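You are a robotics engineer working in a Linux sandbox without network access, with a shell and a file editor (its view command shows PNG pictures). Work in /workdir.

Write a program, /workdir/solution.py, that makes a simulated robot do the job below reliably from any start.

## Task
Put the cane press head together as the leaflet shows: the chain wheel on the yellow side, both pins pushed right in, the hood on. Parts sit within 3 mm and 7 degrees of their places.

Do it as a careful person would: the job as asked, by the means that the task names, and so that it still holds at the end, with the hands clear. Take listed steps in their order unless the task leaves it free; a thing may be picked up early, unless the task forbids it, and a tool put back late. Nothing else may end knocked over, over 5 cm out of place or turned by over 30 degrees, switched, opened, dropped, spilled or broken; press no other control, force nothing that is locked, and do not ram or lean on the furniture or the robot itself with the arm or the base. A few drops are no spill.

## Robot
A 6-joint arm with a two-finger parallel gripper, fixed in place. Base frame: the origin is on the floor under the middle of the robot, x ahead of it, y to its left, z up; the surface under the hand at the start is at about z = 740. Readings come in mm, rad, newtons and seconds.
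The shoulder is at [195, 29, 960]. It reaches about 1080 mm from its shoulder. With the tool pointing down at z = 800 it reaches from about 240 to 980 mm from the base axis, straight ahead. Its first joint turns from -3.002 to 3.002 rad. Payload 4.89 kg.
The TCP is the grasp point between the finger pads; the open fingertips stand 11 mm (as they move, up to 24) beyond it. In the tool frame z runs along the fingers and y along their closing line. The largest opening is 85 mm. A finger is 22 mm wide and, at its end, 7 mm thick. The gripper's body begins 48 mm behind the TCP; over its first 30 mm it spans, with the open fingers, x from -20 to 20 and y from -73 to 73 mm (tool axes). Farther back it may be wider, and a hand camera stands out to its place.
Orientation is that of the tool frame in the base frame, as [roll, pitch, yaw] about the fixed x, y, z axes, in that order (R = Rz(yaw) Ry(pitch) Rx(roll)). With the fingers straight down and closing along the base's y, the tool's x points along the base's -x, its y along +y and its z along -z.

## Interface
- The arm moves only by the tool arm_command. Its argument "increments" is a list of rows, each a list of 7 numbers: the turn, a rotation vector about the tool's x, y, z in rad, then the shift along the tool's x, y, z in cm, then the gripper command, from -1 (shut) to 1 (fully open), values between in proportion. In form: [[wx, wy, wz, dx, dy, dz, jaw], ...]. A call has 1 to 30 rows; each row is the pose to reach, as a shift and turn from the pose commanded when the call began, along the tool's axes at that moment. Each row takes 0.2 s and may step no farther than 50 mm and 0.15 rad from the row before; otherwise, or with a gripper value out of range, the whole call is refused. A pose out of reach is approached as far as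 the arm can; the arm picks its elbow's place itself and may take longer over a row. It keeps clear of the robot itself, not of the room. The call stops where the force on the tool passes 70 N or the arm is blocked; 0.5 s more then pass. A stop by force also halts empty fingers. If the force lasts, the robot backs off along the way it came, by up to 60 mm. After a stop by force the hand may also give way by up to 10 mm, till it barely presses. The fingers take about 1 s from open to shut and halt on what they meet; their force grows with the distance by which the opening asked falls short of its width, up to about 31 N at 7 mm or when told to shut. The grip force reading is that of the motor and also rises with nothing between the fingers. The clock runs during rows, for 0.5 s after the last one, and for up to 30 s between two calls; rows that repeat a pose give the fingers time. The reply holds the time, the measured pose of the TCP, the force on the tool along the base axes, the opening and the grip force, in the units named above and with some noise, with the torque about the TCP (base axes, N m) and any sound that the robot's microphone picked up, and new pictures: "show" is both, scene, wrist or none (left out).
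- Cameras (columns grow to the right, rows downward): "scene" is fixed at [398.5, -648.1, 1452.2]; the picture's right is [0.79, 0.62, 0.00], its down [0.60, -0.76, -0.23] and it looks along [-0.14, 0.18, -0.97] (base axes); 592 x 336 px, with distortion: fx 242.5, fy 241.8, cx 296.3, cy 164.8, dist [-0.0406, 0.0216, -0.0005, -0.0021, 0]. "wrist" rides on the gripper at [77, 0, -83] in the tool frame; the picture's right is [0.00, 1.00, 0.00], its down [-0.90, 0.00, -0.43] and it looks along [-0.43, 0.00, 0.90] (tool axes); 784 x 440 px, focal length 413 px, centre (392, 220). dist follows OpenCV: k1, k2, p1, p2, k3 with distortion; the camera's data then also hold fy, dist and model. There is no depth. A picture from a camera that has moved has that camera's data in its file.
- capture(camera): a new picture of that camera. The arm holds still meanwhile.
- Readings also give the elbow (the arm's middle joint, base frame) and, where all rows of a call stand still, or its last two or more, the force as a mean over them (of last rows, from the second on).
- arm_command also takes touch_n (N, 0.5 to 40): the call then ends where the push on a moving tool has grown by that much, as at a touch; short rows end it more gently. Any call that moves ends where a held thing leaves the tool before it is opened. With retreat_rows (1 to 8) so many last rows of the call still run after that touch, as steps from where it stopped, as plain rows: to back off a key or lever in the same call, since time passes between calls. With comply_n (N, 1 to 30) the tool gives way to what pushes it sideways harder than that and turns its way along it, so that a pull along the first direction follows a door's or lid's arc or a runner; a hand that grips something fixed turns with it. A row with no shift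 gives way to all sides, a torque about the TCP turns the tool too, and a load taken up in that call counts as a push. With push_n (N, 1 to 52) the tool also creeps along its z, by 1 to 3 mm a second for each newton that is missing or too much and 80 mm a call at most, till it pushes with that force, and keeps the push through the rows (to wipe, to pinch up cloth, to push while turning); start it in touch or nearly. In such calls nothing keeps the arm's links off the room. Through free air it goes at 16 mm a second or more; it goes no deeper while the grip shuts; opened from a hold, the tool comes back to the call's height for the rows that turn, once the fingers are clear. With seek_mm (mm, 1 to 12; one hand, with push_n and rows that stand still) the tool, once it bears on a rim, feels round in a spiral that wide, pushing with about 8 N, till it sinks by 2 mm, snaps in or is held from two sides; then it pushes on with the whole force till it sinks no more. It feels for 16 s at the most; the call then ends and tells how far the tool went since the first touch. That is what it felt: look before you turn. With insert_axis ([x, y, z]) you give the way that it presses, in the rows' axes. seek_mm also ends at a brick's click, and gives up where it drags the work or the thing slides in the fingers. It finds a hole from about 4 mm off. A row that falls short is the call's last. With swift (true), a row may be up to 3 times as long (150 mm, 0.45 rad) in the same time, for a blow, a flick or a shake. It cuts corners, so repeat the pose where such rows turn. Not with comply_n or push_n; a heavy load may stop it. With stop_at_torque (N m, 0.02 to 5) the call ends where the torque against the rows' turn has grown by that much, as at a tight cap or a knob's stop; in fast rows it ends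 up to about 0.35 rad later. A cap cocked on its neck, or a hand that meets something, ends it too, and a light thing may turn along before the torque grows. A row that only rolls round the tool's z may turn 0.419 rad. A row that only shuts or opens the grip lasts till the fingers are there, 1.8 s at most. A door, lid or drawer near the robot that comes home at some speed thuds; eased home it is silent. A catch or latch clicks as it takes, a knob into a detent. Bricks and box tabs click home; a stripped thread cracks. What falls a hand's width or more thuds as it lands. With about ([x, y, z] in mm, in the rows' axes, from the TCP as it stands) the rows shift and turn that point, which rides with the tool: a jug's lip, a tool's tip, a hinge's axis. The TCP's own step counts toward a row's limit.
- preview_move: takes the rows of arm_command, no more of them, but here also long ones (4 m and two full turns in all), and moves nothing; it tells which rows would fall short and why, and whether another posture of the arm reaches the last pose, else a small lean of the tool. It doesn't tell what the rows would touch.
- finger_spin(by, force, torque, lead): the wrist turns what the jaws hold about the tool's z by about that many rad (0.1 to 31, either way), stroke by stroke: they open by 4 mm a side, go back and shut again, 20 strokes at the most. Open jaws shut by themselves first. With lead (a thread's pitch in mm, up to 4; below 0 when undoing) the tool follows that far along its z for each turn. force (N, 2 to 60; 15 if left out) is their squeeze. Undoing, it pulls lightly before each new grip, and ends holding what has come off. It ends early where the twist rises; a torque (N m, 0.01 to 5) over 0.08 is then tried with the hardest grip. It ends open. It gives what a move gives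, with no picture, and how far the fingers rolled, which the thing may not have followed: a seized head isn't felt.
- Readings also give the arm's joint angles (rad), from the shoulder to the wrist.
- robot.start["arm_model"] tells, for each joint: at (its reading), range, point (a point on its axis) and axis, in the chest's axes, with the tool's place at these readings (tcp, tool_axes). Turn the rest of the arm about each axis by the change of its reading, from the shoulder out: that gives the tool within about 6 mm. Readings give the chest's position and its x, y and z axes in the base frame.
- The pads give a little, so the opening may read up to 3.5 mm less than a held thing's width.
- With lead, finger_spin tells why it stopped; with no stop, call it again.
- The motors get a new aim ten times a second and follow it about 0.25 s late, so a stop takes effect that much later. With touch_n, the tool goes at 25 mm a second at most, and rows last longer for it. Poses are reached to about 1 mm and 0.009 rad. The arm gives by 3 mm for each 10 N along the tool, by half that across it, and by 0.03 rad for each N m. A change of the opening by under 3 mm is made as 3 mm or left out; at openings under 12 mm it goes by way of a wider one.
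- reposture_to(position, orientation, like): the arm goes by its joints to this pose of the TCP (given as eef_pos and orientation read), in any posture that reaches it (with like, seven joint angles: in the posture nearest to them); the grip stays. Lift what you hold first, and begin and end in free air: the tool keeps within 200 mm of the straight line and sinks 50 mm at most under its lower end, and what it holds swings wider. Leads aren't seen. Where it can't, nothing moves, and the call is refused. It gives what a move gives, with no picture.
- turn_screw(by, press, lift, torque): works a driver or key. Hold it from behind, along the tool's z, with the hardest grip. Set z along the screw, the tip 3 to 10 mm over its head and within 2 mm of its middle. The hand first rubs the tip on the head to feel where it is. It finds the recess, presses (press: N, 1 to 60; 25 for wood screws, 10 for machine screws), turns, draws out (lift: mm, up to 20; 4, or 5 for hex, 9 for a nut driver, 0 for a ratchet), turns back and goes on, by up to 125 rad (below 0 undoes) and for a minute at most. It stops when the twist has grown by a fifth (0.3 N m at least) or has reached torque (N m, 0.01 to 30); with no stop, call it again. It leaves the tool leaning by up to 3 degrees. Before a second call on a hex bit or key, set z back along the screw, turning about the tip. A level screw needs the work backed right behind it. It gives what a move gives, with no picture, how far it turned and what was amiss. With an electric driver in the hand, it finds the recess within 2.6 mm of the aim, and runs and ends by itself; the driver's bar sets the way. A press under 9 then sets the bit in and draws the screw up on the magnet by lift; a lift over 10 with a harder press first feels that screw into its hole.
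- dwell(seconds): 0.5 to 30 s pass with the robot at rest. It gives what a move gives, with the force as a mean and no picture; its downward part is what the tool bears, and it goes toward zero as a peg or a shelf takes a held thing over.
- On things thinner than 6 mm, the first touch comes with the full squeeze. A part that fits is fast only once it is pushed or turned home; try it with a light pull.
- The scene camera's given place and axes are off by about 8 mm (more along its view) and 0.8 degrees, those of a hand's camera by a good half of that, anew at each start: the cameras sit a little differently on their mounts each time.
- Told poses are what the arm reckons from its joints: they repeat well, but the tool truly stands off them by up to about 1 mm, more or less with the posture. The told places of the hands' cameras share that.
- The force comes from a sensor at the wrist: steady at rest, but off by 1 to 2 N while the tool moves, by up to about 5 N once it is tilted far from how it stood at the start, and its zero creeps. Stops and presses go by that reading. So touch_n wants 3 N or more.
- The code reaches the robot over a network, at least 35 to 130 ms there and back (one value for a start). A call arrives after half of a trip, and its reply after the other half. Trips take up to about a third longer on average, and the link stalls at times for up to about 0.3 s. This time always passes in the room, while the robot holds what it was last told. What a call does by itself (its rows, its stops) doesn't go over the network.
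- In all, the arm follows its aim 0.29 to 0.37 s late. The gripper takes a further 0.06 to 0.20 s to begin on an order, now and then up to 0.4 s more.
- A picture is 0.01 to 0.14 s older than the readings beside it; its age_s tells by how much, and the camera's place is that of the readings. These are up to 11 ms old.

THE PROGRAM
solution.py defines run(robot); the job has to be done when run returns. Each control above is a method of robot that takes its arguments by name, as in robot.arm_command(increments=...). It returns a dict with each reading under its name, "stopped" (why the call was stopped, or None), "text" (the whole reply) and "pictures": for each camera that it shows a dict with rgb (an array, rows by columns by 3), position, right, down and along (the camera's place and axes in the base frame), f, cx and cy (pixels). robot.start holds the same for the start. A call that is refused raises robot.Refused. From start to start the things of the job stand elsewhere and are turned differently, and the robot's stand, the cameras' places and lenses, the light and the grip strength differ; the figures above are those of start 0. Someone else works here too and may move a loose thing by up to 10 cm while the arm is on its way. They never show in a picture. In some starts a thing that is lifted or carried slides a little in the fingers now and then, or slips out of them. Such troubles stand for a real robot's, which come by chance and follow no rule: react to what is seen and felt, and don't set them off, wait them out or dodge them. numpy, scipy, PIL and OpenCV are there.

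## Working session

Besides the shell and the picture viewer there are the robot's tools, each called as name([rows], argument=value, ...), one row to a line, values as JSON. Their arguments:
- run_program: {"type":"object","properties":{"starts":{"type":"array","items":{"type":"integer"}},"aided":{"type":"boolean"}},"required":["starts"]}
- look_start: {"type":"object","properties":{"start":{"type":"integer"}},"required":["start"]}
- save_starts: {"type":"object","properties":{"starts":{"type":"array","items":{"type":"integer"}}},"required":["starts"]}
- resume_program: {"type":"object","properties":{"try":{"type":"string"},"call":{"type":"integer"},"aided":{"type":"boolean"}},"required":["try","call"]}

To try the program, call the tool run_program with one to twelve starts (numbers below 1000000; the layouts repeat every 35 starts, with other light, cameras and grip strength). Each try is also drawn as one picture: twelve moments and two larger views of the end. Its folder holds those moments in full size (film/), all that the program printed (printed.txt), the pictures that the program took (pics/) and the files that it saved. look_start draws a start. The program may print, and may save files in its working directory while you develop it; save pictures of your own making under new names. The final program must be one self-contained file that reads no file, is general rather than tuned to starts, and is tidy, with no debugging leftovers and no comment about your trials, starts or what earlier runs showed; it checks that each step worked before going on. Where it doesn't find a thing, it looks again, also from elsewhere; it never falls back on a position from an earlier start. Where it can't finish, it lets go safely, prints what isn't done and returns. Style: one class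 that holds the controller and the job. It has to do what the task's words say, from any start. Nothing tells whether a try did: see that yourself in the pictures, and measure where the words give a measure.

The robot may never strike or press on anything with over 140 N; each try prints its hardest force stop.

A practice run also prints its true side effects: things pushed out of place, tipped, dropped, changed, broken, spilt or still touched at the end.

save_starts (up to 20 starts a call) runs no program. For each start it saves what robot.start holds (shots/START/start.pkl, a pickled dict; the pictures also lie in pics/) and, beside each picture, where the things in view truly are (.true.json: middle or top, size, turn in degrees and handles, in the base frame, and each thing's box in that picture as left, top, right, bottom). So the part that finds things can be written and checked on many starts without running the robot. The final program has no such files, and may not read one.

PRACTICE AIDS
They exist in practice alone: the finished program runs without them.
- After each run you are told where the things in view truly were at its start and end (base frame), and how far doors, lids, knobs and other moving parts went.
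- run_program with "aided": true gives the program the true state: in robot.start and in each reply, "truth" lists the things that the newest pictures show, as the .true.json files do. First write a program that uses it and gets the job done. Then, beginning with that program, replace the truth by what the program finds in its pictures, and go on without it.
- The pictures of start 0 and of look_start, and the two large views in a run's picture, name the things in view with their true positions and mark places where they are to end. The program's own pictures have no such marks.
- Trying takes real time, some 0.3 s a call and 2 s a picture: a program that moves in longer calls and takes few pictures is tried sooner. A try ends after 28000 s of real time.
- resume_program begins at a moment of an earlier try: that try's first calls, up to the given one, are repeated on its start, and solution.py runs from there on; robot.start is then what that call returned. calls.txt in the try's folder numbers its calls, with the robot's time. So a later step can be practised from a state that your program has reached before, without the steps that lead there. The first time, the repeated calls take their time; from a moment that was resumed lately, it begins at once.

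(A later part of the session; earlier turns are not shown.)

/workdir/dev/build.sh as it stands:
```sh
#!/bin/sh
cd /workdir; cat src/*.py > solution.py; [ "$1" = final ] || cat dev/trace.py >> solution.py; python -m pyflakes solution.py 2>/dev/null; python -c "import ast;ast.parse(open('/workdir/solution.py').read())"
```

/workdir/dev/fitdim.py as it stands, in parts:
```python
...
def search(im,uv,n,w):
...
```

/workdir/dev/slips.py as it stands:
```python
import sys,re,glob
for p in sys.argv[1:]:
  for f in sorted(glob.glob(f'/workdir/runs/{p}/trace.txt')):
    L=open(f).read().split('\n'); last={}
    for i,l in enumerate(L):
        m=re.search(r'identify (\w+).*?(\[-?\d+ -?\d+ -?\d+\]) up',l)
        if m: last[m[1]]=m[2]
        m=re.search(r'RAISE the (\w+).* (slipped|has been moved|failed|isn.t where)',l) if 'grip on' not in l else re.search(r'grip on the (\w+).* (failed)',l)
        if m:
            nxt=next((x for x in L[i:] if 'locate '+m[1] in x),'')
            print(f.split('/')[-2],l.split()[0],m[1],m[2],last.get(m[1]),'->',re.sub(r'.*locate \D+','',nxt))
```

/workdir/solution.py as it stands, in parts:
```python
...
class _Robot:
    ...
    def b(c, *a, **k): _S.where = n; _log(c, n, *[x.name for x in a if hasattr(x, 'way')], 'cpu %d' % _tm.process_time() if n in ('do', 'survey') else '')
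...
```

run_program(starts=[145,146,147,148,149,150,151,152,153,154,155,156], aided=true)

```text
start 145: the program ran to its end; ended at 843 s after 392 calls; force stops 0; side effects: none; picture: runs/027_start145/film.png
truly, at the start (base frame, mm): cane press frame middle [525.0, -682.0, 823.0], turned -140.0 degrees; bronze bearing middle [879.0, -548.0, 751.0], turned -157.0 degrees; bronze bearing middle [758.0, -336.0, 751.0], turned -139.0 degrees; nylon bearing middle [472.0, -555.0, 761.0], turned 127.0 degrees; nylon bearing middle [639.0, -285.0, 771.0], turned 39.0 degrees; cap bearing middle [586.0, -294.0, 763.0], turned -5.0 degrees; cap bearing middle [477.0, -418.0, 763.0], turned -156.0 degrees; juice pan middle [731.0, -530.0, 760.0], turned 21.0 degrees; locking pin middle [595.0, -428.0, 769.0], turned -134.0 degrees; locking pin middle [553.0, -472.0, 769.0], turned -134.0 degrees; drive roller middle [283.0, -840.0, 778.0], turned -44.0 degrees; plain roller middle [348.0, -900.0, 778.0], turned -44.0 degrees; roller hood middle [179.0, -787.0, 769.0], turned -153.0 degrees
truly, at the end (base frame, mm): cane press frame middle [525.0, -682.0, 823.0], turned -140.0 degrees; bronze bearing middle [478.0, -721.0, 789.0], turned -140.0 degrees; bronze bearing middle [571.0, -644.0, 789.0], turned -140.0 degrees; nylon bearing middle [479.0, -721.0, 821.0], turned 40.0 degrees; nylon bearing middle [571.0, -644.0, 821.0], turned 40.0 degrees; cap bearing middle [479.0, -721.0, 860.0], turned -140.0 degrees; cap bearing middle [571.0, -643.0, 860.0], turned -140.0 degrees; juice pan middle [526.0, -682.0, 763.0], turned -140.0 degrees; locking pin middle [476.0, -717.0, 882.0], turned -140.0 degrees; locking pin middle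 [567.0, -640.0, 882.0], turned -140.0 degrees; drive roller middle [523.0, -684.0, 799.0], turned -50.0 degrees; plain roller middle [525.0, -683.0, 841.0], turned 130.0 degrees; roller hood middle [524.0, -682.0, 917.0], turned -140.0 degrees; cane press head leaflet middle [650.0, -862.0, 873.0], turned -133.0 degrees; cane roller board middle [277.0, -830.0, 759.0], turned -134.0 degrees; cane bearing board middle [666.0, -448.0, 755.0], turned -134.0 degrees
Setback: the pan sits askew in the fingers.
Setback: the pan slipped out of the fingers.
Setback: the bronze bearing slipped out of the fingers.
The press head is assembled.
cpu 135 calls 392

start 146: the program ran to its end; ended at 953 s after 459 calls; force stops 0; side effects: none; picture: runs/027_start146/film.png
truly, at the start (base frame, mm): cane press frame middle [448.0, -760.0, 823.0], turned -145.0 degrees; bronze bearing middle [707.0, -649.0, 758.0], turned -121.0 degrees; bronze bearing middle [670.0, -382.0, 751.0], turned 68.0 degrees; nylon bearing middle [373.0, -509.0, 761.0], turned -32.0 degrees; nylon bearing middle [432.0, -590.0, 761.0], turned -118.0 degrees; cap bearing middle [775.0, -601.0, 758.0], turned 81.0 degrees; cap bearing middle [803.0, -493.0, 758.0], turned 169.0 degrees; juice pan middle [534.0, -391.0, 760.0], turned 122.0 degrees; locking pin middle [531.0, -509.0, 769.0], turned -135.0 degrees; locking pin middle [488.0, -551.0, 769.0], turned -135.0 degrees; drive roller middle [200.0, -909.0, 778.0], turned -47.0 degrees; plain roller middle [262.0, -972.0, 778.0], turned -47.0 degrees; roller hood middle [156.0, -814.0, 769.0], turned 44.0 degrees
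truly, at the end (base frame, mm): cane press frame middle [448.0, -760.0, 823.0], turned -145.0 degrees; bronze bearing middle [399.0, -795.0, 789.0], turned -146.0 degrees; bronze bearing middle [497.0, -726.0, 789.0], turned 35.0 degrees; nylon bearing middle [497.0, -726.0, 821.0], turned -145.0 degrees; nylon bearing middle [398.0, -796.0, 821.0], turned -144.0 degrees; cap bearing middle [496.0, -726.0, 860.0], turned -145.0 degrees; cap bearing middle [399.0, -795.0, 860.0], turned -145.0 degrees; juice pan middle [448.0, -761.0, 763.0], turned -145.0 degrees; locking pin middle [494.0, -721.0, 882.0], turned -145.0 degrees; locking pin middle [396.0, -791.0, 882.0], turned -145.0 degrees; drive roller middle [447.0, -762.0, 799.0], turned 125.0 degrees; plain roller middle [448.0, -761.0, 841.0], turned 125.0 degrees; roller hood middle [447.0, -759.0, 917.0], turned 35.0 degrees; cane press head leaflet middle [646.0, -932.0, 873.0], turned -127.0 degrees; cane roller board middle [194.0, -899.0, 759.0], turned -137.0 degrees; cane bearing board middle [601.0, -530.0, 755.0], turned -135.0 degrees
Setback: the grip on the nylon bearing failed.
Setback: the cap bearing slipped out of the fingers.
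Setback: the cap bearing slipped out of the fingers.
The press head is assembled.
cpu 128 calls 459

start 147: the program ran to its end; ended at 782 s after 341 calls; force stops 0; side effects: none; picture: runs/027_start147/film.png
truly, at the start (base frame, mm): cane press frame middle [746.0, 378.0, 823.0], turned -38.0 degrees; bronze bearing middle [564.0, 245.0, 751.0], turned 76.0 degrees; bronze bearing middle [468.0, 630.0, 761.0], turned 69.0 degrees; nylon bearing middle [571.0, 550.0, 771.0], turned -137.0 degrees; nylon bearing middle [415.0, 589.0, 771.0], turned -125.0 degrees; cap bearing middle [347.0, 443.0, 758.0], turned -116.0 degrees; cap bearing middle [616.0, 356.0, 758.0], turned -115.0 degrees; juice pan middle [324.0, 514.0, 760.0], turned -146.0 degrees; locking pin middle [482.0, 450.0, 769.0], turned -48.0 degrees; locking pin middle [522.0, 406.0, 769.0], turned -48.0 degrees; drive roller middle [922.0, 155.0, 778.0], turned 45.0 degrees; plain roller middle [982.0, 219.0, 778.0], turned 45.0 degrees; roller hood middle [817.0, 37.0, 769.0], turned -60.0 degrees; cane bearing board middle [507.0, 519.0, 755.0], turned -48.0 degrees
truly, at the end (base frame, mm): cane press frame middle [746.0, 378.0, 823.0], turned -38.0 degrees; bronze bearing middle [698.0, 415.0, 789.0], turned 143.0 degrees; bronze bearing middle [793.0, 342.0, 789.0], turned 142.0 degrees; nylon bearing middle [793.0, 341.0, 821.0], turned -37.0 degrees; nylon bearing middle [698.0, 415.0, 821.0], turned -37.0 degrees; cap bearing middle [698.0, 415.0, 860.0], turned -38.0 degrees; cap bearing middle [793.0, 341.0, 860.0], turned -38.0 degrees; juice pan middle [745.0, 378.0, 763.0], turned -38.0 degrees; locking pin middle [695.0, 411.0, 882.0],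 turned -38.0 degrees; locking pin middle [789.0, 338.0, 882.0], turned -38.0 degrees; drive roller middle [747.0, 377.0, 799.0], turned 52.0 degrees; plain roller middle [746.0, 378.0, 841.0], turned -128.0 degrees; roller hood middle [746.0, 379.0, 917.0], turned 142.0 degrees; cane press head leaflet middle [925.0, 508.0, 873.0], turned -45.0 degrees; cane roller board middle [911.0, 148.0, 759.0], turned -45.0 degrees; cane bearing board middle [506.0, 520.0, 755.0], turned -48.0 degrees
Setback: the hood slipped out of the fingers.
The press head is assembled.
cpu 91 calls 341

start 148: the program ran to its end; ended at 866 s after 412 calls; force stops 0; side effects: none; picture: runs/027_start148/film.png
truly, at the start (base frame, mm): cane press frame middle [414.0, -508.0, 823.0], turned -125.0 degrees; bronze bearing middle [257.0, -426.0, 751.0], turned -128.0 degrees; bronze bearing middle [332.0, -356.0, 751.0], turned -167.0 degrees; nylon bearing middle [535.0, -579.0, 761.0], turned 150.0 degrees; nylon bearing middle [608.0, -481.0, 771.0], turned -92.0 degrees; cap bearing middle [448.0, -225.0, 758.0], turned -4.0 degrees; cap bearing middle [822.0, -320.0, 758.0], turned 156.0 degrees; juice pan middle [690.0, -332.0, 760.0], turned -155.0 degrees; locking pin middle [531.0, -296.0, 769.0], turned -135.0 degrees; locking pin middle [488.0, -339.0, 769.0], turned -135.0 degrees; drive roller middle [210.0, -725.0, 778.0], turned -45.0 degrees; plain roller middle [274.0, -786.0, 778.0], turned -45.0 degrees; roller hood middle [92.0, -672.0, 769.0], turned -170.0 degrees; cane roller board middle [204.0, -715.0, 759.0], turned -135.0 degrees
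truly, at the end (base frame, mm): cane press frame middle [414.0, -508.0, 823.0], turned -125.0 degrees; bronze bearing middle [449.0, -459.0, 789.0], turned -125.0 degrees; bronze bearing middle [380.0, -556.0, 789.0], turned -126.0 degrees; nylon bearing middle [450.0, -459.0, 821.0], turned -126.0 degrees; nylon bearing middle [380.0, -556.0, 821.0], turned -125.0 degrees; cap bearing middle [449.0, -459.0, 860.0], turned -126.0 degrees; cap bearing middle [380.0, -556.0, 860.0], turned 54.0 degrees; juice pan middle [415.0, -508.0, 763.0], turned -125.0 degrees; locking pin middle [445.0, -456.0, 882.0], turned -126.0 degrees; locking pin middle [375.0, -554.0, 882.0], turned -125.0 degrees; drive roller middle [413.0, -509.0, 799.0], turned -36.0 degrees; plain roller middle [415.0, -508.0, 841.0], turned 144.0 degrees; roller hood middle [414.0, -508.0, 917.0], turned -126.0 degrees; cane press head leaflet middle [609.0, -734.0, 873.0], turned -141.0 degrees; cane roller board middle [204.0, -715.0, 759.0], turned -135.0 degrees; cane bearing board middle [601.0, -318.0, 755.0], turned -135.0 degrees
Setback: the nylon bearing slipped out of the fingers.
Setback: the nylon bearing slipped out of the fingers.
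Setback: the nylon bearing slipped out of the fingers.
The press head is assembled.
cpu 117 calls 412

start 149: the program ran to its end; ended at 677 s after 310 calls; force stops 0; side effects: none; picture: runs/027_start149/film.png
truly, at the start (base frame, mm): cane press frame middle [643.0, -389.0, 823.0], turned -135.0 degrees; bronze bearing middle [512.0, -283.0, 751.0], turned 149.0 degrees; bronze bearing middle [602.0, -294.0, 751.0], turned -85.0 degrees; nylon bearing middle [721.0, -461.0, 761.0], turned 163.0 degrees; nylon bearing middle [932.0, -283.0, 753.0], turned -82.0 degrees; cap bearing middle [658.0, -117.0, 768.0], turned -48.0 degrees; cap bearing middle [856.0, -312.0, 768.0], turned -171.0 degrees; juice pan middle [906.0, -37.0, 756.0], turned -35.0 degrees; locking pin middle [739.0, -135.0, 769.0], turned -130.0 degrees; locking pin middle [701.0, -182.0, 769.0], turned -130.0 degrees; drive roller middle [415.0, -594.0, 778.0], turned -45.0 degrees; roller hood middle [317.0, -493.0, 769.0], turned -115.0 degrees; cane bearing board middle [811.0, -150.0, 755.0], turned -130.0 degrees
truly, at the end (base frame, mm): cane press frame middle [643.0, -389.0, 823.0], turned -135.0 degrees; bronze bearing middle [601.0, -431.0, 789.0], turned -135.0 degrees; nylon bearing middle [601.0, -431.0, 821.0], turned 45.0 degrees; nylon bearing middle [686.0, -346.0, 821.0], turned 44.0 degrees; cap bearing middle [686.0, -346.0, 860.0], turned -135.0 degrees; cap bearing middle [600.0, -432.0, 860.0], turned -135.0 degrees; juice pan middle [643.0, -389.0, 763.0], turned 45.0 degrees; locking pin middle [682.0, -343.0, 882.0], turned -135.0 degrees; locking pin middle [597.0, -428.0, 882.0], turned -135.0 degrees; drive roller middle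 [642.0, -390.0, 799.0], turned -45.0 degrees; plain roller middle [643.0, -390.0, 841.0], turned 135.0 degrees; roller hood middle [643.0, -388.0, 917.0], turned -135.0 degrees; cane press head leaflet middle [851.0, -589.0, 873.0], turned -136.0 degrees; cane roller board middle [408.0, -584.0, 759.0], turned -135.0 degrees
The press head is assembled.
cpu 69 calls 310

start 150: the program ran to its end; ended at 708 s after 315 calls; force stops 0; side effects: none; picture: runs/027_start150/film.png
truly, at the start (base frame, mm): cane press frame middle [287.0, -750.0, 823.0], turned -135.0 degrees; bronze bearing middle [338.0, -843.0, 751.0], turned -16.0 degrees; bronze bearing middle [461.0, -376.0, 761.0], turned 32.0 degrees; nylon bearing middle [233.0, -640.0, 761.0], turned -19.0 degrees; nylon bearing middle [442.0, -604.0, 771.0], turned 46.0 degrees; cap bearing middle [423.0, -428.0, 768.0], turned -130.0 degrees; cap bearing middle [534.0, -403.0, 758.0], turned 2.0 degrees; juice pan middle [628.0, -537.0, 758.0], turned 135.0 degrees; locking pin middle [376.0, -504.0, 769.0], turned -140.0 degrees; locking pin middle [331.0, -543.0, 769.0], turned -140.0 degrees; drive roller middle [67.0, -901.0, 778.0], turned -46.0 degrees; plain roller middle [130.0, -963.0, 778.0], turned -46.0 degrees; roller hood middle [71.0, -744.0, 769.0], turned -150.0 degrees; cane bearing board middle [445.0, -531.0, 755.0], turned -140.0 degrees
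truly, at the end (base frame, mm): cane press frame middle [287.0, -750.0, 823.0], turned -135.0 degrees; bronze bearing middle [328.0, -707.0, 789.0], turned -135.0 degrees; bronze bearing middle [244.0, -792.0, 789.0], turned 45.0 degrees; nylon bearing middle [244.0, -792.0, 821.0], turned -134.0 degrees; nylon bearing middle [329.0, -707.0, 821.0], turned 45.0 degrees; cap bearing middle [329.0, -707.0, 860.0], turned -134.0 degrees; cap bearing middle [244.0, -792.0, 860.0], turned 46.0 degrees; juice pan middle [288.0, -750.0, 763.0], turned -134.0 degrees; locking pin middle [326.0, -703.0, 882.0], turned -135.0 degrees; locking pin middle [241.0, -789.0, 882.0], turned -135.0 degrees; drive roller middle [284.0, -751.0, 799.0], turned -45.0 degrees; plain roller middle [287.0, -750.0, 841.0], turned -45.0 degrees; roller hood middle [286.0, -749.0, 917.0], turned -135.0 degrees; cane press head leaflet middle [461.0, -944.0, 873.0], turned -130.0 degrees; cane roller board middle [60.0, -891.0, 759.0], turned -136.0 degrees; cane bearing board middle [445.0, -531.0, 755.0], turned -140.0 degrees
Setback: the nylon bearing slipped out of the fingers.
The press head is assembled.
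cpu 90 calls 315

start 151: the program ran to its end; ended at 658 s after 294 calls; force stops 0; side effects: none; picture: runs/027_start151/film.png
truly, at the start (base frame, mm): cane press frame middle [680.0, -70.0, 823.0], turned -90.0 degrees; bronze bearing middle [595.0, 244.0, 761.0], turned 18.0 degrees; bronze bearing middle [487.0, 130.0, 757.0], turned 61.0 degrees; nylon bearing middle [790.0, 389.0, 761.0], turned 28.0 degrees; nylon bearing middle [860.0, 248.0, 761.0], turned 134.0 degrees; cap bearing middle [781.0, -17.0, 758.0], turned -26.0 degrees; cap bearing middle [496.0, 290.0, 768.0], turned 96.0 degrees; juice pan middle [556.0, -54.0, 750.0], turned 128.0 degrees; locking pin middle [581.0, 177.0, 769.0], turned -81.0 degrees; locking pin middle [590.0, 118.0, 769.0], turned -81.0 degrees; drive roller middle [655.0, -338.0, 778.0], turned -2.0 degrees; plain roller middle [743.0, -339.0, 778.0], turned -2.0 degrees; roller hood middle [525.0, -366.0, 769.0], turned 49.0 degrees; cane bearing board middle [640.0, 221.0, 755.0], turned -81.0 degrees
truly, at the end (base frame, mm): cane press frame middle [680.0, -70.0, 823.0], turned -90.0 degrees; bronze bearing middle [680.0, -130.0, 789.0], turned 90.0 degrees; bronze bearing middle [679.0, -9.0, 789.0], turned 90.0 degrees; nylon bearing middle [680.0, -130.0, 821.0], turned 90.0 degrees; nylon bearing middle [680.0, -11.0, 821.0], turned 90.0 degrees; cap bearing middle [679.0, -130.0, 860.0], turned -90.0 degrees; cap bearing middle [679.0, -10.0, 860.0], turned 90.0 degrees; juice pan middle [681.0, -69.0, 763.0], turned -90.0 degrees; locking pin middle [675.0, -9.0, 882.0], turned -90.0 degrees; locking pin middle [675.0, -130.0, 882.0], turned -90.0 degrees; drive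 roller middle [679.0, -72.0, 799.0], turned 0.0 degrees; plain roller middle [680.0, -70.0, 841.0], turned -180.0 degrees; roller hood middle [679.0, -70.0, 917.0], turned 90.0 degrees; cane roller board middle [644.0, -335.0, 759.0], turned -92.0 degrees; cane press head leaflet middle [957.0, -67.0, 873.0], turned -80.0 degrees
The press head is assembled.
cpu 61 calls 294

start 152: the program ran to its end; ended at 730 s after 350 calls; force stops 0; side effects: none; picture: runs/027_start152/film.png
truly, at the start (base frame, mm): cane press frame middle [705.0, 514.0, 823.0], turned -38.0 degrees; bronze bearing middle [385.0, 498.0, 756.0], turned 124.0 degrees; bronze bearing middle [431.0, 827.0, 761.0], turned 103.0 degrees; nylon bearing middle [465.0, 776.0, 771.0], turned 18.0 degrees; nylon bearing middle [583.0, 669.0, 771.0], turned -68.0 degrees; cap bearing middle [356.0, 819.0, 758.0], turned 141.0 degrees; cap bearing middle [594.0, 783.0, 758.0], turned -117.0 degrees; juice pan middle [290.0, 643.0, 760.0], turned -120.0 degrees; locking pin middle [436.0, 591.0, 769.0], turned -42.0 degrees; locking pin middle [481.0, 551.0, 769.0], turned -42.0 degrees; drive roller middle [862.0, 290.0, 778.0], turned 44.0 degrees; plain roller middle [924.0, 352.0, 778.0], turned 44.0 degrees; roller hood middle [722.0, 197.0, 769.0], turned 122.0 degrees
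truly, at the end (base frame, mm): cane press frame middle [705.0, 514.0, 823.0], turned -38.0 degrees; bronze bearing middle [753.0, 477.0, 789.0], turned 142.0 degrees; bronze bearing middle [658.0, 550.0, 789.0], turned 142.0 degrees; nylon bearing middle [658.0, 550.0, 821.0], turned 143.0 degrees; nylon bearing middle [753.0, 478.0, 821.0], turned -37.0 degrees; cap bearing middle [658.0, 550.0, 860.0], turned 143.0 degrees; cap bearing middle [753.0, 476.0, 860.0], turned -37.0 degrees; juice pan middle [706.0, 514.0, 763.0], turned 143.0 degrees; locking pin middle [655.0, 546.0, 882.0], turned -38.0 degrees; locking pin middle [749.0, 473.0, 882.0], turned -38.0 degrees; drive roller middle [708.0, 512.0, 799.0], turned 52.0 degrees; plain roller middle [706.0, 513.0, 841.0], turned -128.0 degrees; roller hood middle [705.0, 513.0, 917.0], turned 142.0 degrees; cane press head leaflet middle [862.0, 718.0, 873.0], turned -46.0 degrees; cane roller board middle [852.0, 284.0, 759.0], turned -46.0 degrees; cane bearing board middle [453.0, 663.0, 755.0], turned -42.0 degrees
Setback: the cap bearing slipped out of the fingers.
Setback: the hood slipped out of the fingers.
The press head is assembled.
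cpu 84 calls 350

start 153: the program ran to its end; ended at 643 s after 295 calls; force stops 0; side effects: none; picture: runs/027_start153/film.png
truly, at the start (base frame, mm): cane press frame middle [500.0, -621.0, 823.0], turned -130.0 degrees; bronze bearing middle [513.0, -273.0, 751.0], turned -76.0 degrees; bronze bearing middle [446.0, -498.0, 751.0], turned -156.0 degrees; nylon bearing middle [612.0, -522.0, 753.0], turned 104.0 degrees; nylon bearing middle [727.0, -397.0, 771.0], turned 67.0 degrees; cap bearing middle [787.0, -263.0, 763.0], turned 111.0 degrees; cap bearing middle [700.0, -182.0, 768.0], turned -15.0 degrees; juice pan middle [860.0, -328.0, 757.0], turned -57.0 degrees; locking pin middle [617.0, -324.0, 769.0], turned -139.0 degrees; locking pin middle [572.0, -363.0, 769.0], turned -139.0 degrees; drive roller middle [273.0, -794.0, 778.0], turned -50.0 degrees; plain roller middle [332.0, -860.0, 778.0], turned -50.0 degrees; roller hood middle [209.0, -754.0, 769.0], turned 39.0 degrees
truly, at the end (base frame, mm): cane press frame middle [500.0, -621.0, 823.0], turned -130.0 degrees; bronze bearing middle [538.0, -574.0, 789.0], turned -129.0 degrees; bronze bearing middle [461.0, -667.0, 789.0], turned -130.0 degrees; nylon bearing middle [461.0, -667.0, 821.0], turned -129.0 degrees; nylon bearing middle [538.0, -575.0, 821.0], turned 51.0 degrees; cap bearing middle [461.0, -667.0, 860.0], turned 50.0 degrees; cap bearing middle [537.0, -574.0, 860.0], turned -130.0 degrees; juice pan middle [499.0, -622.0, 763.0], turned 51.0 degrees; locking pin middle [534.0, -571.0, 882.0], turned -129.0 degrees; locking pin middle [457.0, -663.0, 882.0], turned -129.0 degrees; drive roller middle [497.0, -622.0, 799.0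], turned -39.0 degrees; plain roller middle [500.0, -621.0, 841.0], turned 140.0 degrees; roller hood middle [499.0, -620.0, 917.0], turned 50.0 degrees; cane press head leaflet middle [709.0, -799.0, 873.0], turned -125.0 degrees; cane roller board middle [268.0, -784.0, 759.0], turned -140.0 degrees
The press head is assembled.
cpu 73 calls 295

start 154: the program ran to its end; ended at 617 s after 282 calls; force stops 0; side effects: none; picture: runs/027_start154/film.png
truly, at the start (base frame, mm): cane press frame middle [822.0, -205.0, 823.0], turned -88.0 degrees; bronze bearing middle [605.0, 83.0, 751.0], turned -64.0 degrees; bronze bearing middle [992.0, 131.0, 751.0], turned -81.0 degrees; nylon bearing middle [648.0, -48.0, 771.0], turned -14.0 degrees; nylon bearing middle [941.0, -260.0, 761.0], turned -2.0 degrees; cap bearing middle [743.0, 136.0, 768.0], turned -128.0 degrees; cap bearing middle [653.0, 198.0, 763.0], turned -172.0 degrees; juice pan middle [683.0, -131.0, 750.0], turned 157.0 degrees; locking pin middle [717.0, 28.0, 769.0], turned -85.0 degrees; locking pin middle [723.0, -31.0, 769.0], turned -85.0 degrees; drive roller middle [785.0, -496.0, 778.0], turned 3.0 degrees; plain roller middle [873.0, -489.0, 778.0], turned 3.0 degrees; roller hood middle [687.0, -423.0, 769.0], turned -68.0 degrees; cane bearing board middle [779.0, 69.0, 755.0], turned -85.0 degrees
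truly, at the end (base frame, mm): cane press frame middle [823.0, -205.0, 823.0], turned -88.0 degrees; bronze bearing middle [825.0, -265.0, 789.0], turned -88.0 degrees; bronze bearing middle [821.0, -144.0, 789.0], turned -88.0 degrees; nylon bearing middle [825.0, -264.0, 821.0], turned -88.0 degrees; nylon bearing middle [820.0, -145.0, 821.0], turned -88.0 degrees; cap bearing middle [819.0, -144.0, 860.0], turned -88.0 degrees; cap bearing middle [824.0, -264.0, 860.0], turned -88.0 degrees; juice pan middle [822.0, -204.0, 763.0], turned 93.0 degrees; locking pin middle [820.0, -264.0, 882.0], turned -88.0 degrees; locking pin middle [815.0, -145.0, 882.0], turned -88.0 degrees; drive roller middle [823.0, -208.0, 799.0], turned 2.0 degrees; plain roller middle [823.0, -205.0, 841.0], turned 2.0 degrees; roller hood middle [823.0, -205.0, 917.0], turned -88.0 degrees; cane press head leaflet middle [1087.0, -210.0, 873.0], turned -85.0 degrees; cane roller board middle [772.0, -494.0, 759.0], turned -87.0 degrees; cane bearing board middle [779.0, 69.0, 755.0], turned -85.0 degrees
The press head is assembled.
cpu 74 calls 282

start 155: the program ran to its end; ended at 727 s after 341 calls; force stops 0; side effects: none; picture: runs/027_start155/film.png
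truly, at the start (base frame, mm): cane press frame middle [852.0, -327.0, 823.0], turned -107.0 degrees; bronze bearing middle [923.0, 101.0, 751.0], turned 179.0 degrees; bronze bearing middle [744.0, -2.0, 761.0], turned -147.0 degrees; nylon bearing middle [624.0, -170.0, 761.0], turned 137.0 degrees; nylon bearing middle [981.0, -77.0, 757.0], turned 58.0 degrees; cap bearing middle [715.0, -271.0, 758.0], turned 71.0 degrees; cap bearing middle [757.0, 95.0, 763.0], turned 154.0 degrees; juice pan middle [836.0, 116.0, 756.0], turned 82.0 degrees; locking pin middle [735.0, -84.0, 769.0], turned -90.0 degrees; locking pin middle [735.0, -144.0, 769.0], turned -90.0 degrees; drive roller middle [805.0, -611.0, 778.0], turned -1.0 degrees; plain roller middle [893.0, -611.0, 778.0], turned -1.0 degrees; roller hood middle [678.0, -629.0, 769.0], turned 134.0 degrees; cane bearing board middle [800.0, -50.0, 755.0], turned -90.0 degrees
truly, at the end (base frame, mm): cane press frame middle [852.0, -327.0, 823.0], turned -107.0 degrees; bronze bearing middle [870.0, -270.0, 789.0], turned -107.0 degrees; bronze bearing middle [834.0, -384.0, 789.0], turned -108.0 degrees; nylon bearing middle [834.0, -385.0, 821.0], turned 73.0 degrees; nylon bearing middle [870.0, -270.0, 821.0], turned -107.0 degrees; cap bearing middle [870.0, -270.0, 860.0], turned 73.0 degrees; cap bearing middle [834.0, -385.0, 860.0], turned 72.0 degrees; juice pan middle [852.0, -327.0, 763.0], turned 72.0 degrees; locking pin middle [865.0, -268.0, 882.0], turned -107.0 degrees; locking pin middle [829.0, -382.0, 882.0], turned -107.0 degrees; drive roller middle [851.0, -330.0, 799.0], turned 163.0 degrees; plain roller middle [852.0, -329.0, 841.0], turned 163.0 degrees; roller hood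 middle [851.0, -327.0, 917.0], turned 73.0 degrees; cane press head leaflet middle [1113.0, -334.0, 873.0], turned -100.0 degrees; cane roller board middle [794.0, -609.0, 759.0], turned -91.0 degrees; cane bearing board middle [800.0, -50.0, 755.0], turned -90.0 degrees
Setback: the bronze bearing has been moved.
The press head is assembled.
cpu 89 calls 341

start 156: the program ran to its end; ended at 706 s after 321 calls; force stops 0; side effects: none; picture: runs/027_start156/film.png
truly, at the start (base frame, mm): cane press frame middle [626.0, 383.0, 823.0], turned -62.0 degrees; bronze bearing middle [531.0, 222.0, 751.0], turned -24.0 degrees; bronze bearing middle [538.0, 538.0, 761.0], turned 117.0 degrees; nylon bearing middle [345.0, 585.0, 771.0], turned -38.0 degrees; nylon bearing middle [429.0, 797.0, 761.0], turned -125.0 degrees; cap bearing middle [483.0, 566.0, 768.0], turned 95.0 degrees; cap bearing middle [534.0, 749.0, 758.0], turned 142.0 degrees; juice pan middle [317.0, 684.0, 759.0], turned -62.0 degrees; locking pin middle [377.0, 508.0, 769.0], turned -49.0 degrees; locking pin middle [417.0, 462.0, 769.0], turned -49.0 degrees; drive roller middle [830.0, 182.0, 778.0], turned 45.0 degrees; plain roller middle [890.0, 246.0, 778.0], turned 45.0 degrees; roller hood middle [768.0, 80.0, 769.0], turned -130.0 degrees; cane bearing board middle [404.0, 576.0, 755.0], turned -49.0 degrees; cane press head leaflet middle [845.0, 582.0, 873.0], turned -41.0 degrees; cane roller board middle [820.0, 176.0, 759.0], turned -45.0 degrees
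truly, at the end (base frame, mm): cane press frame middle [626.0, 383.0, 823.0], turned -62.0 degrees; bronze bearing middle [654.0, 330.0, 789.0], turned -62.0 degrees; nylon bearing middle [598.0, 436.0, 821.0], turned -63.0 degrees; nylon bearing middle [654.0, 329.0, 821.0], turned -63.0 degrees; cap bearing middle [598.0, 436.0, 860.0], turned 117.0 degrees; cap bearing middle [654.0, 329.0, 860.0], turned 118.0 degrees; juice pan middle [626.0, 382.0, 763.0], turned -63.0 degrees; locking pin middle [594.0, 434.0, 882.0], turned -62.0 degrees; locking pin middle [649.0, 327.0, 882.0], turned -62.0 degrees; drive roller middle [627.0, 380.0, 799.0], turned 28.0 degrees; plain roller middle [627.0, 383.0, 841.0], turned -153.0 degrees; roller hood middle [626.0, 382.0, 917.0], turned -62.0 degrees; cane roller board middle [818.0, 174.0, 759.0], turned -45.0 degrees; cane press head leaflet middle [845.0, 582.0, 873.0], turned -41.0 degrees
Setback: the nylon bearing has been moved.
The press head is assembled.
cpu 80 calls 321
```

```bash
cd /workdir && export OMP_NUM_THREADS=1 OPENBLAS_NUM_THREADS=1 && python dev/sum.py '027*' | sed -E 's/ \| [0-9]+ [a-z ]{6}: rest cost [^|]*//g' | cut -c1-700; python dev/slips.py '025*' '027*' | cut -c1-140
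```

```text
027_start154 true off [1.5 0.3 1.1 0.9 1.  0.7 0.5 1.6 2.  1.4 1.1 0. ]
   38 pan cp: hand [-2.4, -0.1, 3.4] tilt 0 err[2 -1 -2] tilt0 | 72 bronze: direct cost 3.6 lean 8/7 short 59 open 41 
027_start153 true off [1.5 0.7 0.9 1.8 0.7 0.4 0.5 0.7 1.5 1.5 1.1 1.4]
   38 pan cp: hand [-1.1, -0.1, 5.0] tilt 1 err[-2 0 -4] tilt0| 184 plain : seat [0.6 0.4 -0.1 4.1 0.6 0.1] | 217 cap be: hand [-2.3, -0.8, 1.8] tilt 1 err[1 2 -1] tilt1 | 294 hood c: seat [0.0 1.7 -0.6 0.6 0.1 0.3]
027_start149 true off [0.4 0.6 0.7 1.  0.6 0.8 1.1 0.8 0.8 0.8 0.8 1. ]
   38 pan cp: hand [-0.2, 0.2, 3.3] tilt 0 err[-0 -0 -2] tilt0| 146 nylon : rest cost 2.8 lean 37/52[- | 309 hood c: seat [1.1 0.7 -1.1 0.8 0.1 0.1]
027_start151 true off [1.5 0.  1.4 1.1 0.  1.  0.5 1.  1.  0.8 1.3 1. ]
   38 pan cp: hand [2.4, -0.7, -0.3] tilt 1 err[2 1 1] tilt1 | 47 pan cp: seat [0.0 1.6 -2.0 0.5 -0.2 0.4] | 47 pan cp: reseat | 59 pan cp: seat [-1.2 1.0 -0.2 0.2 0.1 -0.2] | 293 hood c: seat [0.1 1.4 -0.6 0.5 -0.0 -0.1]
027_start156 true off [1.1 0.3 0.3 1.1 0.9 0.3 1.1 0.9 0.3 1.  0.8 1. ]
   39 pan cp: hand [-2.6, -0.3, 2.1] tilt -2 err[3 -1 -6] tilt1 | 48 pan cp: seat [2.5 -0.1 -0.1 -0.3 0.2 0.3] | 48 pan cp: reseat | 147 nylon : nylon bearing has been moved | 320 hood c: seat [0.1 0.1 -1.6 0.5 -0.5 0.4]
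027_start150 true off [1.1 1.1 1.2 1.6 1.1 0.3 0.5 1.1 0.3 0.9 1.2 1.4]
   60 bronze: hand [-0.9, 0.3, 3.2] tilt 2 err[-1 -1 -1] tilt3 | 121 nylon : hand [1.0, 0.5, 3.1] tilt -3 err[-1 -1 -0] tilt3 | 140 nylon : nylon bearing slipped | 197 plain : hand [2.4, -0.8, -0.6] tilt 0 err[-2 -1 -0] tilt90
027_start152 true off [1.1 0.6 0.8 1.5 0.8 0.8 1.5 1.4 0.8 1.  1.2 1. ]
   162 plain : hand [0.1, 0.7, 2.6] tilt 0 err[-1 0 -1] tilt90| 181 cap be: cap bearing slipped | 304 hood c: hood slipped | 349 hood c: seat [-0.1 -0.5 -1.5 -1.0 0.3 0.2]
027_start155 true off [0.4 0.2 0.2 1.  0.8 0.2 2.1 0.8 0.2 1.1 0.9 1. ]
   74 bronze: bronze bearing has been moved| 179 nylon : rest cost 2.9 lean 44/44[- | 221 plain : hand [-1.6, 0.4, 5.7] tilt 1 err[-2 -0 -5] tilt90 | 229 plain : seat [-2.0 -0.1 0.4 1.9 -0.5 1.7]
027_start147 true off [1.1 0.9 0.7 1.  0.4 0.7 0.5 0.4 0.7 1.7 1.  1. ]
   39 pan cp: hand [3.0, -0.5, 1.0] tilt 4 err[-1 -1 2] tilt4 | 48 pan cp: seat [0.0 0.6 1.6 0.1 0.3 -0.1] | 48 pan cp: reseat | 60 pan cp: seat [-1.3 1.0 0.3 -0.2 -0.6 0.5] | 60 pan cp: reseat | 207 cap be: hand [-0.6, 1.0, 5.1] tilt 3 err[-2 0 -2] tilt4 | 296 hood c: hood slipped | 332 hood c: hand [-2.6, -0.4, -0.4] tilt -1 err[-0 -1 -0] tilt1 | 340 hood c: seat [-0.0 1.0 -1.2 -0.4 0.3 0.2]
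027_start145 true off [1.1 1.1 0.6 0.8 0.4 0.6 1.1 0.4 0.4 0.9 1.2 1. ]
   38 pan cp: hand [1.0, -1.2, 3.1] tilt 7 err[0 1 1] tilt7 | 38 pan cp: pan sits askew in fingers | 77 pan cp: pan slipped | 127 bronze: direct cost 6.0 lean 25/25 short 59 open 4 | 153 bronze: bronze bearing slipped | 272 plain : hand [0.1, -1.0, 2.4] tilt 1 err[-0 1 -0] tilt90 | 293 cap be: hand [-3.3, 0.0, 0.2] tilt 0 err[0 3 -0] tilt1 | 370 pin cp: seat [-0.2 -0.2 -1.7 0.3 -0.2 0.0] | 391 hood c: seat [0.6 1.4 -0.6 0.6 -0.1 0.0]
027_start148 true off [1.1 1.2 0.2 1.  1.2 1.2 1.1 1.2 0.2 0.8 0.9 0. ]
   108 drive : RETRY | 108 drive : hand [0.6, -0.8, 2.8] tilt 1 err[0 1 0] tilt89 | 127 nylon : nylon bearing slipped | 155 nylon : direct cost 7.7 lean 54/35 short 18 open 3| 176 nylon : nylon bearing slipped| 231 nylon : nylon bearing slipped | 403 hood c: RETRY
027_start146 true off [1.1 0.4 0.6 1.2 1.7 0.6 1.1 0.4 1.2 1.  0.9 1.4]
   52 bronze: direct cost 7.1 lean 8/30 short 59 open 41| 154 nylon : grip on nylon bearing failed | 232 cap be: cap bearing slipped| 274 cap be: rest cost 2.7 lean 37/52[- | 316 cap be: cap bearing slipped| 359 cap be: rest cost 2.7 lean 36/52[- | 458 hood c: seat [0.2 1.5 -0.9 1.2 -0.3 0.1]
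025_start138 32 pan has been moved [-327 -83 20] -> 0.60 [-292 -15 20] up[0.03 0.02 1.00]
025_start138 67 pan slipped [-291 -15 21] -> 0.70 [-302 -14 21] up[-0.00 0.02 1.00]
025_start140 204 cap slipped [-363 28 28] -> 0.49 [-203 33 28] up[-0.01 -0.01 1.00]
025_start141 155 nylon slipped [-380 159 21] -> 0.68 [-117 -29 20] up[-0.85 0.53 -0.01]
025_start141 205 nylon slipped [-249 40 23] -> 0.66 [-234 30 23] up[-1.00 -0.02 -0.00]
025_start141 383 hood slipped [173 -143 24] -> 0.61 [171 -128 28] up[-0.00 0.01 1.00]
025_start144 156 nylon slipped [-360 -1 31] -> 0.61 [-220 16 31] up[0.00 -0.00 1.00]
027_start145 77 pan slipped [-255 18 20] -> 0.61 [-184 30 20] up[-0.00 -0.00 1.00]
027_start145 153 bronze slipped [-402 -115 11] -> 0.55 [-403 -105 10] up[0.00 0.01 1.00]
027_start146 154 nylon failed [-84 -248 21] -> 0.65 [-12 -223 21] up[0.01 0.00 1.00]
027_start146 232 cap slipped [-444 -14 18] -> 0.67 [-123 37 23] up[-0.00 -0.40 -0.92] | 0.56 [-359 58 18] up[0.00 -0.00 1.00]
027_start146 316 cap slipped [-359 59 18] -> 0.70 [-382 71 12] up[-1.00 0.00 0.00]
027_start147 296 hood slipped [266 -226 28] -> 0.59 [184 -110 28] up[0.00 -0.00 1.00]
027_start148 127 nylon slipped [-13 140 21] -> 0.80 [45 105 17] up[-0.01 1.00 -0.00] | 0.71 [-135 142 31] up[-0.00 -0.00 1.00]
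027_start148 176 nylon slipped [-279 141 31] -> 0.73 [-129 147 31] up[-0.00 -0.00 1.00] | 0.62 [-163 119 23] up[-1.00 0.00 0.00]
027_start148 231 nylon slipped [-163 119 23] -> 0.63 [-149 90 31] up[0.00 0.01 1.00]
027_start150 140 nylon slipped [-213 8 31] -> 0.60 [-213 11 31] up[-0.01 -0.00 -1.00]
027_start152 181 cap slipped [-253 146 18] -> 0.61 [-308 58 27] up[-0.00 -0.01 1.00] | 0.52 [-464 29 14] up[-0.00 0.00 1.00]
027_start152 304 hood slipped [207 -241 29] -> 0.57 [181 -188 24] up[0.01 -0.01 1.00]
027_start155 74 bronze has been moved [-430 -60 11] -> 0.61 [-484 -15 8] up[-0.01 -0.00 1.00]
027_start156 147 nylon has been moved [-310 -154 31] -> 0.59 [-361 -146 31] up[-0.00 -0.01 1.00]
```

```bash
cd /workdir && export OMP_NUM_THREADS=1 OPENBLAS_NUM_THREADS=1 PYTHONPATH=dev:$PYTHONPATH && rm -rf runs/022_*/pics && dev/build.sh final && python - <<'E'
import re,ast,collections
s=open('solution.py').read(); t=ast.parse(s)
names=set()
for n in ast.walk(t):
    if isinstance(n,(ast.FunctionDef,ast.ClassDef)): names.add(n.name); names|={a.arg for a in getattr(getattr(n,'args',None),'args',[])}
    if isinstance(n,ast.Name) and isinstance(n.ctx,ast.Store): names.add(n.id)
    if isinstance(n,ast.Attribute) and isinstance(n.ctx,ast.Store): names.add(n.attr)
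    if isinstance(n,ast.keyword) and n.arg: names.add(n.arg)
print('used once:',[n for n in sorted(names) if len(re.findall(r'\b'+n+r'\b',s))<2])
# unused locals / arguments
for f in ast.walk(t):
    if isinstance(f,ast.FunctionDef):
        st={n.id for n in ast.walk(f) if isinstance(n,ast.Name) and isinstance(n.ctx,ast.Store)}|{a.arg for a in f.args.args}
        ld={n.id for n in ast.walk(f) if isinstance(n,ast.Name) and isinstance(n.ctx,ast.Load)}
        u=st-ld-{'_'}
        if u: print('unused in',f.name,u)
L=s.split('\n'); print(len(L),'lines; longest',sorted(map(len,L))[-12:], 'over 130:',[i+1 for i,l in enumerate(L) if len(l)>130])
print([l for l in L if re.search(r'\b(open\(|pickle|truth|debug|TODO|import os)',l)])
E
grep -n "print(" solution.py; grep -nE "^\s*#|  # " solution.py | grep -v -- "-----" | cut -c1-160; grep -nB2 -A1 "^class CanePress" solution.py; grep -n -B3 -- "--- models" solution.py
```

```text
used once: ['__init__', 'dtype', 'maxsize', 'rcond', 'touch_n']
1610 lines; longest [127, 127, 127, 127, 127, 129, 129, 130, 131, 132, 136, 137] over 130: [33, 403, 1144, 1218]
[]
1594:            print(f"Setback: {setback}.")
1605:        print(f"Not done: {', '.join(missing)}." if missing else "The press head is assembled.")
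16:DEGREES = np.r_[1, 1, 1, np.radians([1, 1, 1])]  # turns a twist in mm and degrees into mm and rad
17:FIXTURE_SIZE = 200.0  # things with a longer diagonal stand level on the table
19:TABLE_TINT = (-0.29, 0.15)  # log red/green and log blue/green of the table in white light
21:# Joint angles within which the arm meets neither the robot's mast nor itself, and keeps off its singular postures.
25:BACK_OFF = 45.0  # how far the hand stands back from a grip, along the fingers
26:LIFT = 30.0  # how far a part is lifted straight up
27:INSHORE = 170.0  # how far in from the table's edge a part is brought before it is carried high
28:HOVER = 10.0  # how far from the mouth of its guides a part waits for the last look
29:RELEASE = 9.0  # how far the fingers open to let go
31:TOUCH = 6.0  # N
32:FAINT, DOUBTFUL, CONVINCING, BEYOND_DOUBT = 0.15, 0.25, 0.4, 0.5  # merits of a fit
33:STILL_THERE, FRAME_SUPPORT, STILL_HELD, WELL_SEEN, CLEARLY_SEEN = 0.22, 0.3, 0.42, 0.52, 0.7  # shares of a model's edges that are found
34:CLEAR_GROOVE = 60.0  # pixels of edge
35:FRAME_VIEWS = (330, 0, 75), (310, 35, 0), (290, -15, 0), (330, 0, -75)  # range, slant, roll
37:SURVEY_SHIFTS = (0, 0, 0), (90, -50, 30), (-90, 50, -30)  # each new survey looks from elsewhere
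39:          + [(0, 0, tilt) for tilt in (10, -10, 20, -20, 35, -35)])  # across, along and round the pads
167:    # How much of a small ring round an edge lies in the body tells a crease from a flush joint.
220:# The frame's origin is on the table under its middle, with x towards the yellow cheek and y away from
221:# the lettering. Parts have their origin in the middle, pins in their head; rollers and pins lie along x.
227:GROOVE = 7.5  # radius
228:KEEP_OUT = box(60, 700, -1500, 1500, 0, 300)  # the space over an adjoining table, measured from the joint
345:    # Shallow grips on the head and the shaft serve to bring a pin out of a tight place.
798:            # A blob that only just overlaps the table's edge is a part; one that goes on beyond is the room.
1505:            P = pose(P[:3, 3], seat[:3, :3])  # the fingers will set a tilted part straight as they shut
519-    return s[2:-2][k[1]] + 0.25 * np.clip(fraction, -1, 1), np.minimum(clear[k], 1)
520-
521:class CanePress:
522-    """The robot's controller, its picture of the table, and the job."""
216-    return index[~hides(body, body.point[index], eye, -0.08)]
217-
218-
219:# --------------------------------------------------------------------------------------------- models
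```

```bash
cd /workdir && sed -n '1,42p;403p;1144p;1218p' solution.py | cut -c1-145; head -c 60 src/d_arm.py | od -c | head -2; sed -n '1585,1610p' solution.py
```

```text
"""Assembles the cane press head in the leaflet's order.

Everything is measured with the hand camera: colour masks propose where a part lies, and the edges of
its model, fitted to several pictures, give its pose. Lengths are in mm; poses are 4 x 4 matrices.
"""
import itertools
from functools import lru_cache
from types import SimpleNamespace as Record

import cv2
import numpy as np
from scipy.spatial import ConvexHull, cKDTree
from scipy.spatial.transform import Rotation

X, Y, Z = np.eye(3)
DEGREES = np.r_[1, 1, 1, np.radians([1, 1, 1])]  # turns a twist in mm and degrees into mm and rad
FIXTURE_SIZE = 200.0  # things with a longer diagonal stand level on the table
TABLE_GUESS = 740.0
TABLE_TINT = (-0.29, 0.15)  # log red/green and log blue/green of the table in white light
LINK_RADIUS = 60.0
# Joint angles within which the arm meets neither the robot's mast nor itself, and keeps off its singular postures.
EASY_ANGLES = np.array([(-1.88, 2.05), (-np.inf, np.inf), (0.2, np.inf), (0.3, np.inf), (0.36, 2.5), (-np.inf, np.inf)])
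TRAVEL_ROOM = 20.0
WORK_ROOM = 2.0
BACK_OFF = 45.0  # how far the hand stands back from a grip, along the fingers
LIFT = 30.0  # how far a part is lifted straight up
INSHORE = 170.0  # how far in from the table's edge a part is brought before it is carried high
HOVER = 10.0  # how far from the mouth of its guides a part waits for the last look
RELEASE = 9.0  # how far the fingers open to let go
MOST_LEAN = 62.0
TOUCH = 6.0  # N
FAINT, DOUBTFUL, CONVINCING, BEYOND_DOUBT = 0.15, 0.25, 0.4, 0.5  # merits of a fit
STILL_THERE, FRAME_SUPPORT, STILL_HELD, WELL_SEEN, CLEARLY_SEEN = 0.22, 0.3, 0.42, 0.52, 0.7  # shares of a model's edges that are found
CLEAR_GROOVE = 60.0  # pixels of edge
FRAME_VIEWS = (330, 0, 75), (310, 35, 0), (290, -15, 0), (330, 0, -75)  # range, slant, roll
SURVEY_PLACES = (270, 110), (270, -120), (-20, -140), (-220, -120), (-400, -120), (-400, 110), (-220, 110), (-20, 110)
SURVEY_SHIFTS = (0, 0, 0), (90, -50, 30), (-90, 50, -30)  # each new survey looks from elsewhere
SLIDES = ([(x, z, 0) for x, z in ((0, 0), (0, 3), (0, 6), (0, 9), (3, 0), (-3, 0), (3, 3), (-3, 3), (6, 0), (-6, 0))]
          + [(0, 0, tilt) for tilt in (10, -10, 20, -20, 35, -35)])  # across, along and round the pads
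ASIDES = (0, 0), (0, 0), (0, 2), (0, -2), (2, 0), (-2, 0)
MOST_SETBACKS = 20

    kinds = [make_kind("frame", frame, paint, 5, deck=BASE_TOP, foil=foil, offsets=np.mgrid[-45:46:45, -45:46:45, 0:1].reshape(3, -1).T),
            if room[k] > thing.kind.size / 2 + 12 and len(spots) < 4 and all(gap(pose(places[k]), pose(s))[0] > 70 for s in spots):
        found = self.fit(self.frame.kind, self.frame.pose, views, reaches, (30, 30, 10, 0.01, 0.01, 10), self.frame, calibrate=True)
0000000  \n   c   l   a   s   s       C   a   n   e   P   r   e   s   s
0000020   :  \n                   "   "   "   T   h   e       r   o   b
        self.survey()
        for step in self.steps:
            if not step.done:
                self.do(step)

    def succeeds(self, action):
        try:
            action()
        except (RuntimeError, self.robot.Refused) as setback:
            print(f"Setback: {setback}.")
            self.mishaps.append(self.goal)
            return False
        return True

    def assemble(self):
        if not any(self.succeeds(self.work) for _ in range(MOST_SETBACKS)):
            self.succeeds(self.back_off)
        if not self.succeeds(self.withdraw):
            self.succeeds(self.withdraw)
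        missing = [step.name for step in self.steps if not step.done]
        print(f"Not done: {', '.join(missing)}." if missing else "The press head is assembled.")


def run(robot):
    CanePress(robot).assemble()
```

```bash
cd /workdir && ls src dev && wc -l src/*.py && awk 'length>130 {print FILENAME": "FNR": "length}' src/*.py && cat dev/build.sh
```

```text
dev:
__pycache__
build.sh
buildf.sh
ed.py
ev.py
ex.py
fake.py
final.py
fitdim.py
force.py
force2.py
geo.py
mont.py
off.py
reid.py
reloc.py
slips.py
stats.py
sum.py
tr.sh
trace.py
why.py

src:
a_geometry.py
b_models.py
c_pictures.py
d_arm.py
e_vision.py
f_plan.py
g_stock.py
h_job.py
  217 src/a_geometry.py
  217 src/b_models.py
   85 src/c_pictures.py
  245 src/d_arm.py
  274 src/e_vision.py
  133 src/f_plan.py
  157 src/g_stock.py
  281 src/h_job.py
 1609 total
src/a_geometry.py: 33: 136
src/b_models.py: 186: 137
src/f_plan.py: 106: 131
src/g_stock.py: 47: 132
#!/bin/sh
cd /workdir; cat src/*.py > solution.py; [ "$1" = final ] || cat dev/trace.py >> solution.py; python -m pyflakes solution.py 2>/dev/null; python -c "import ast;ast.parse(open('/workdir/solution.py').read())"
```

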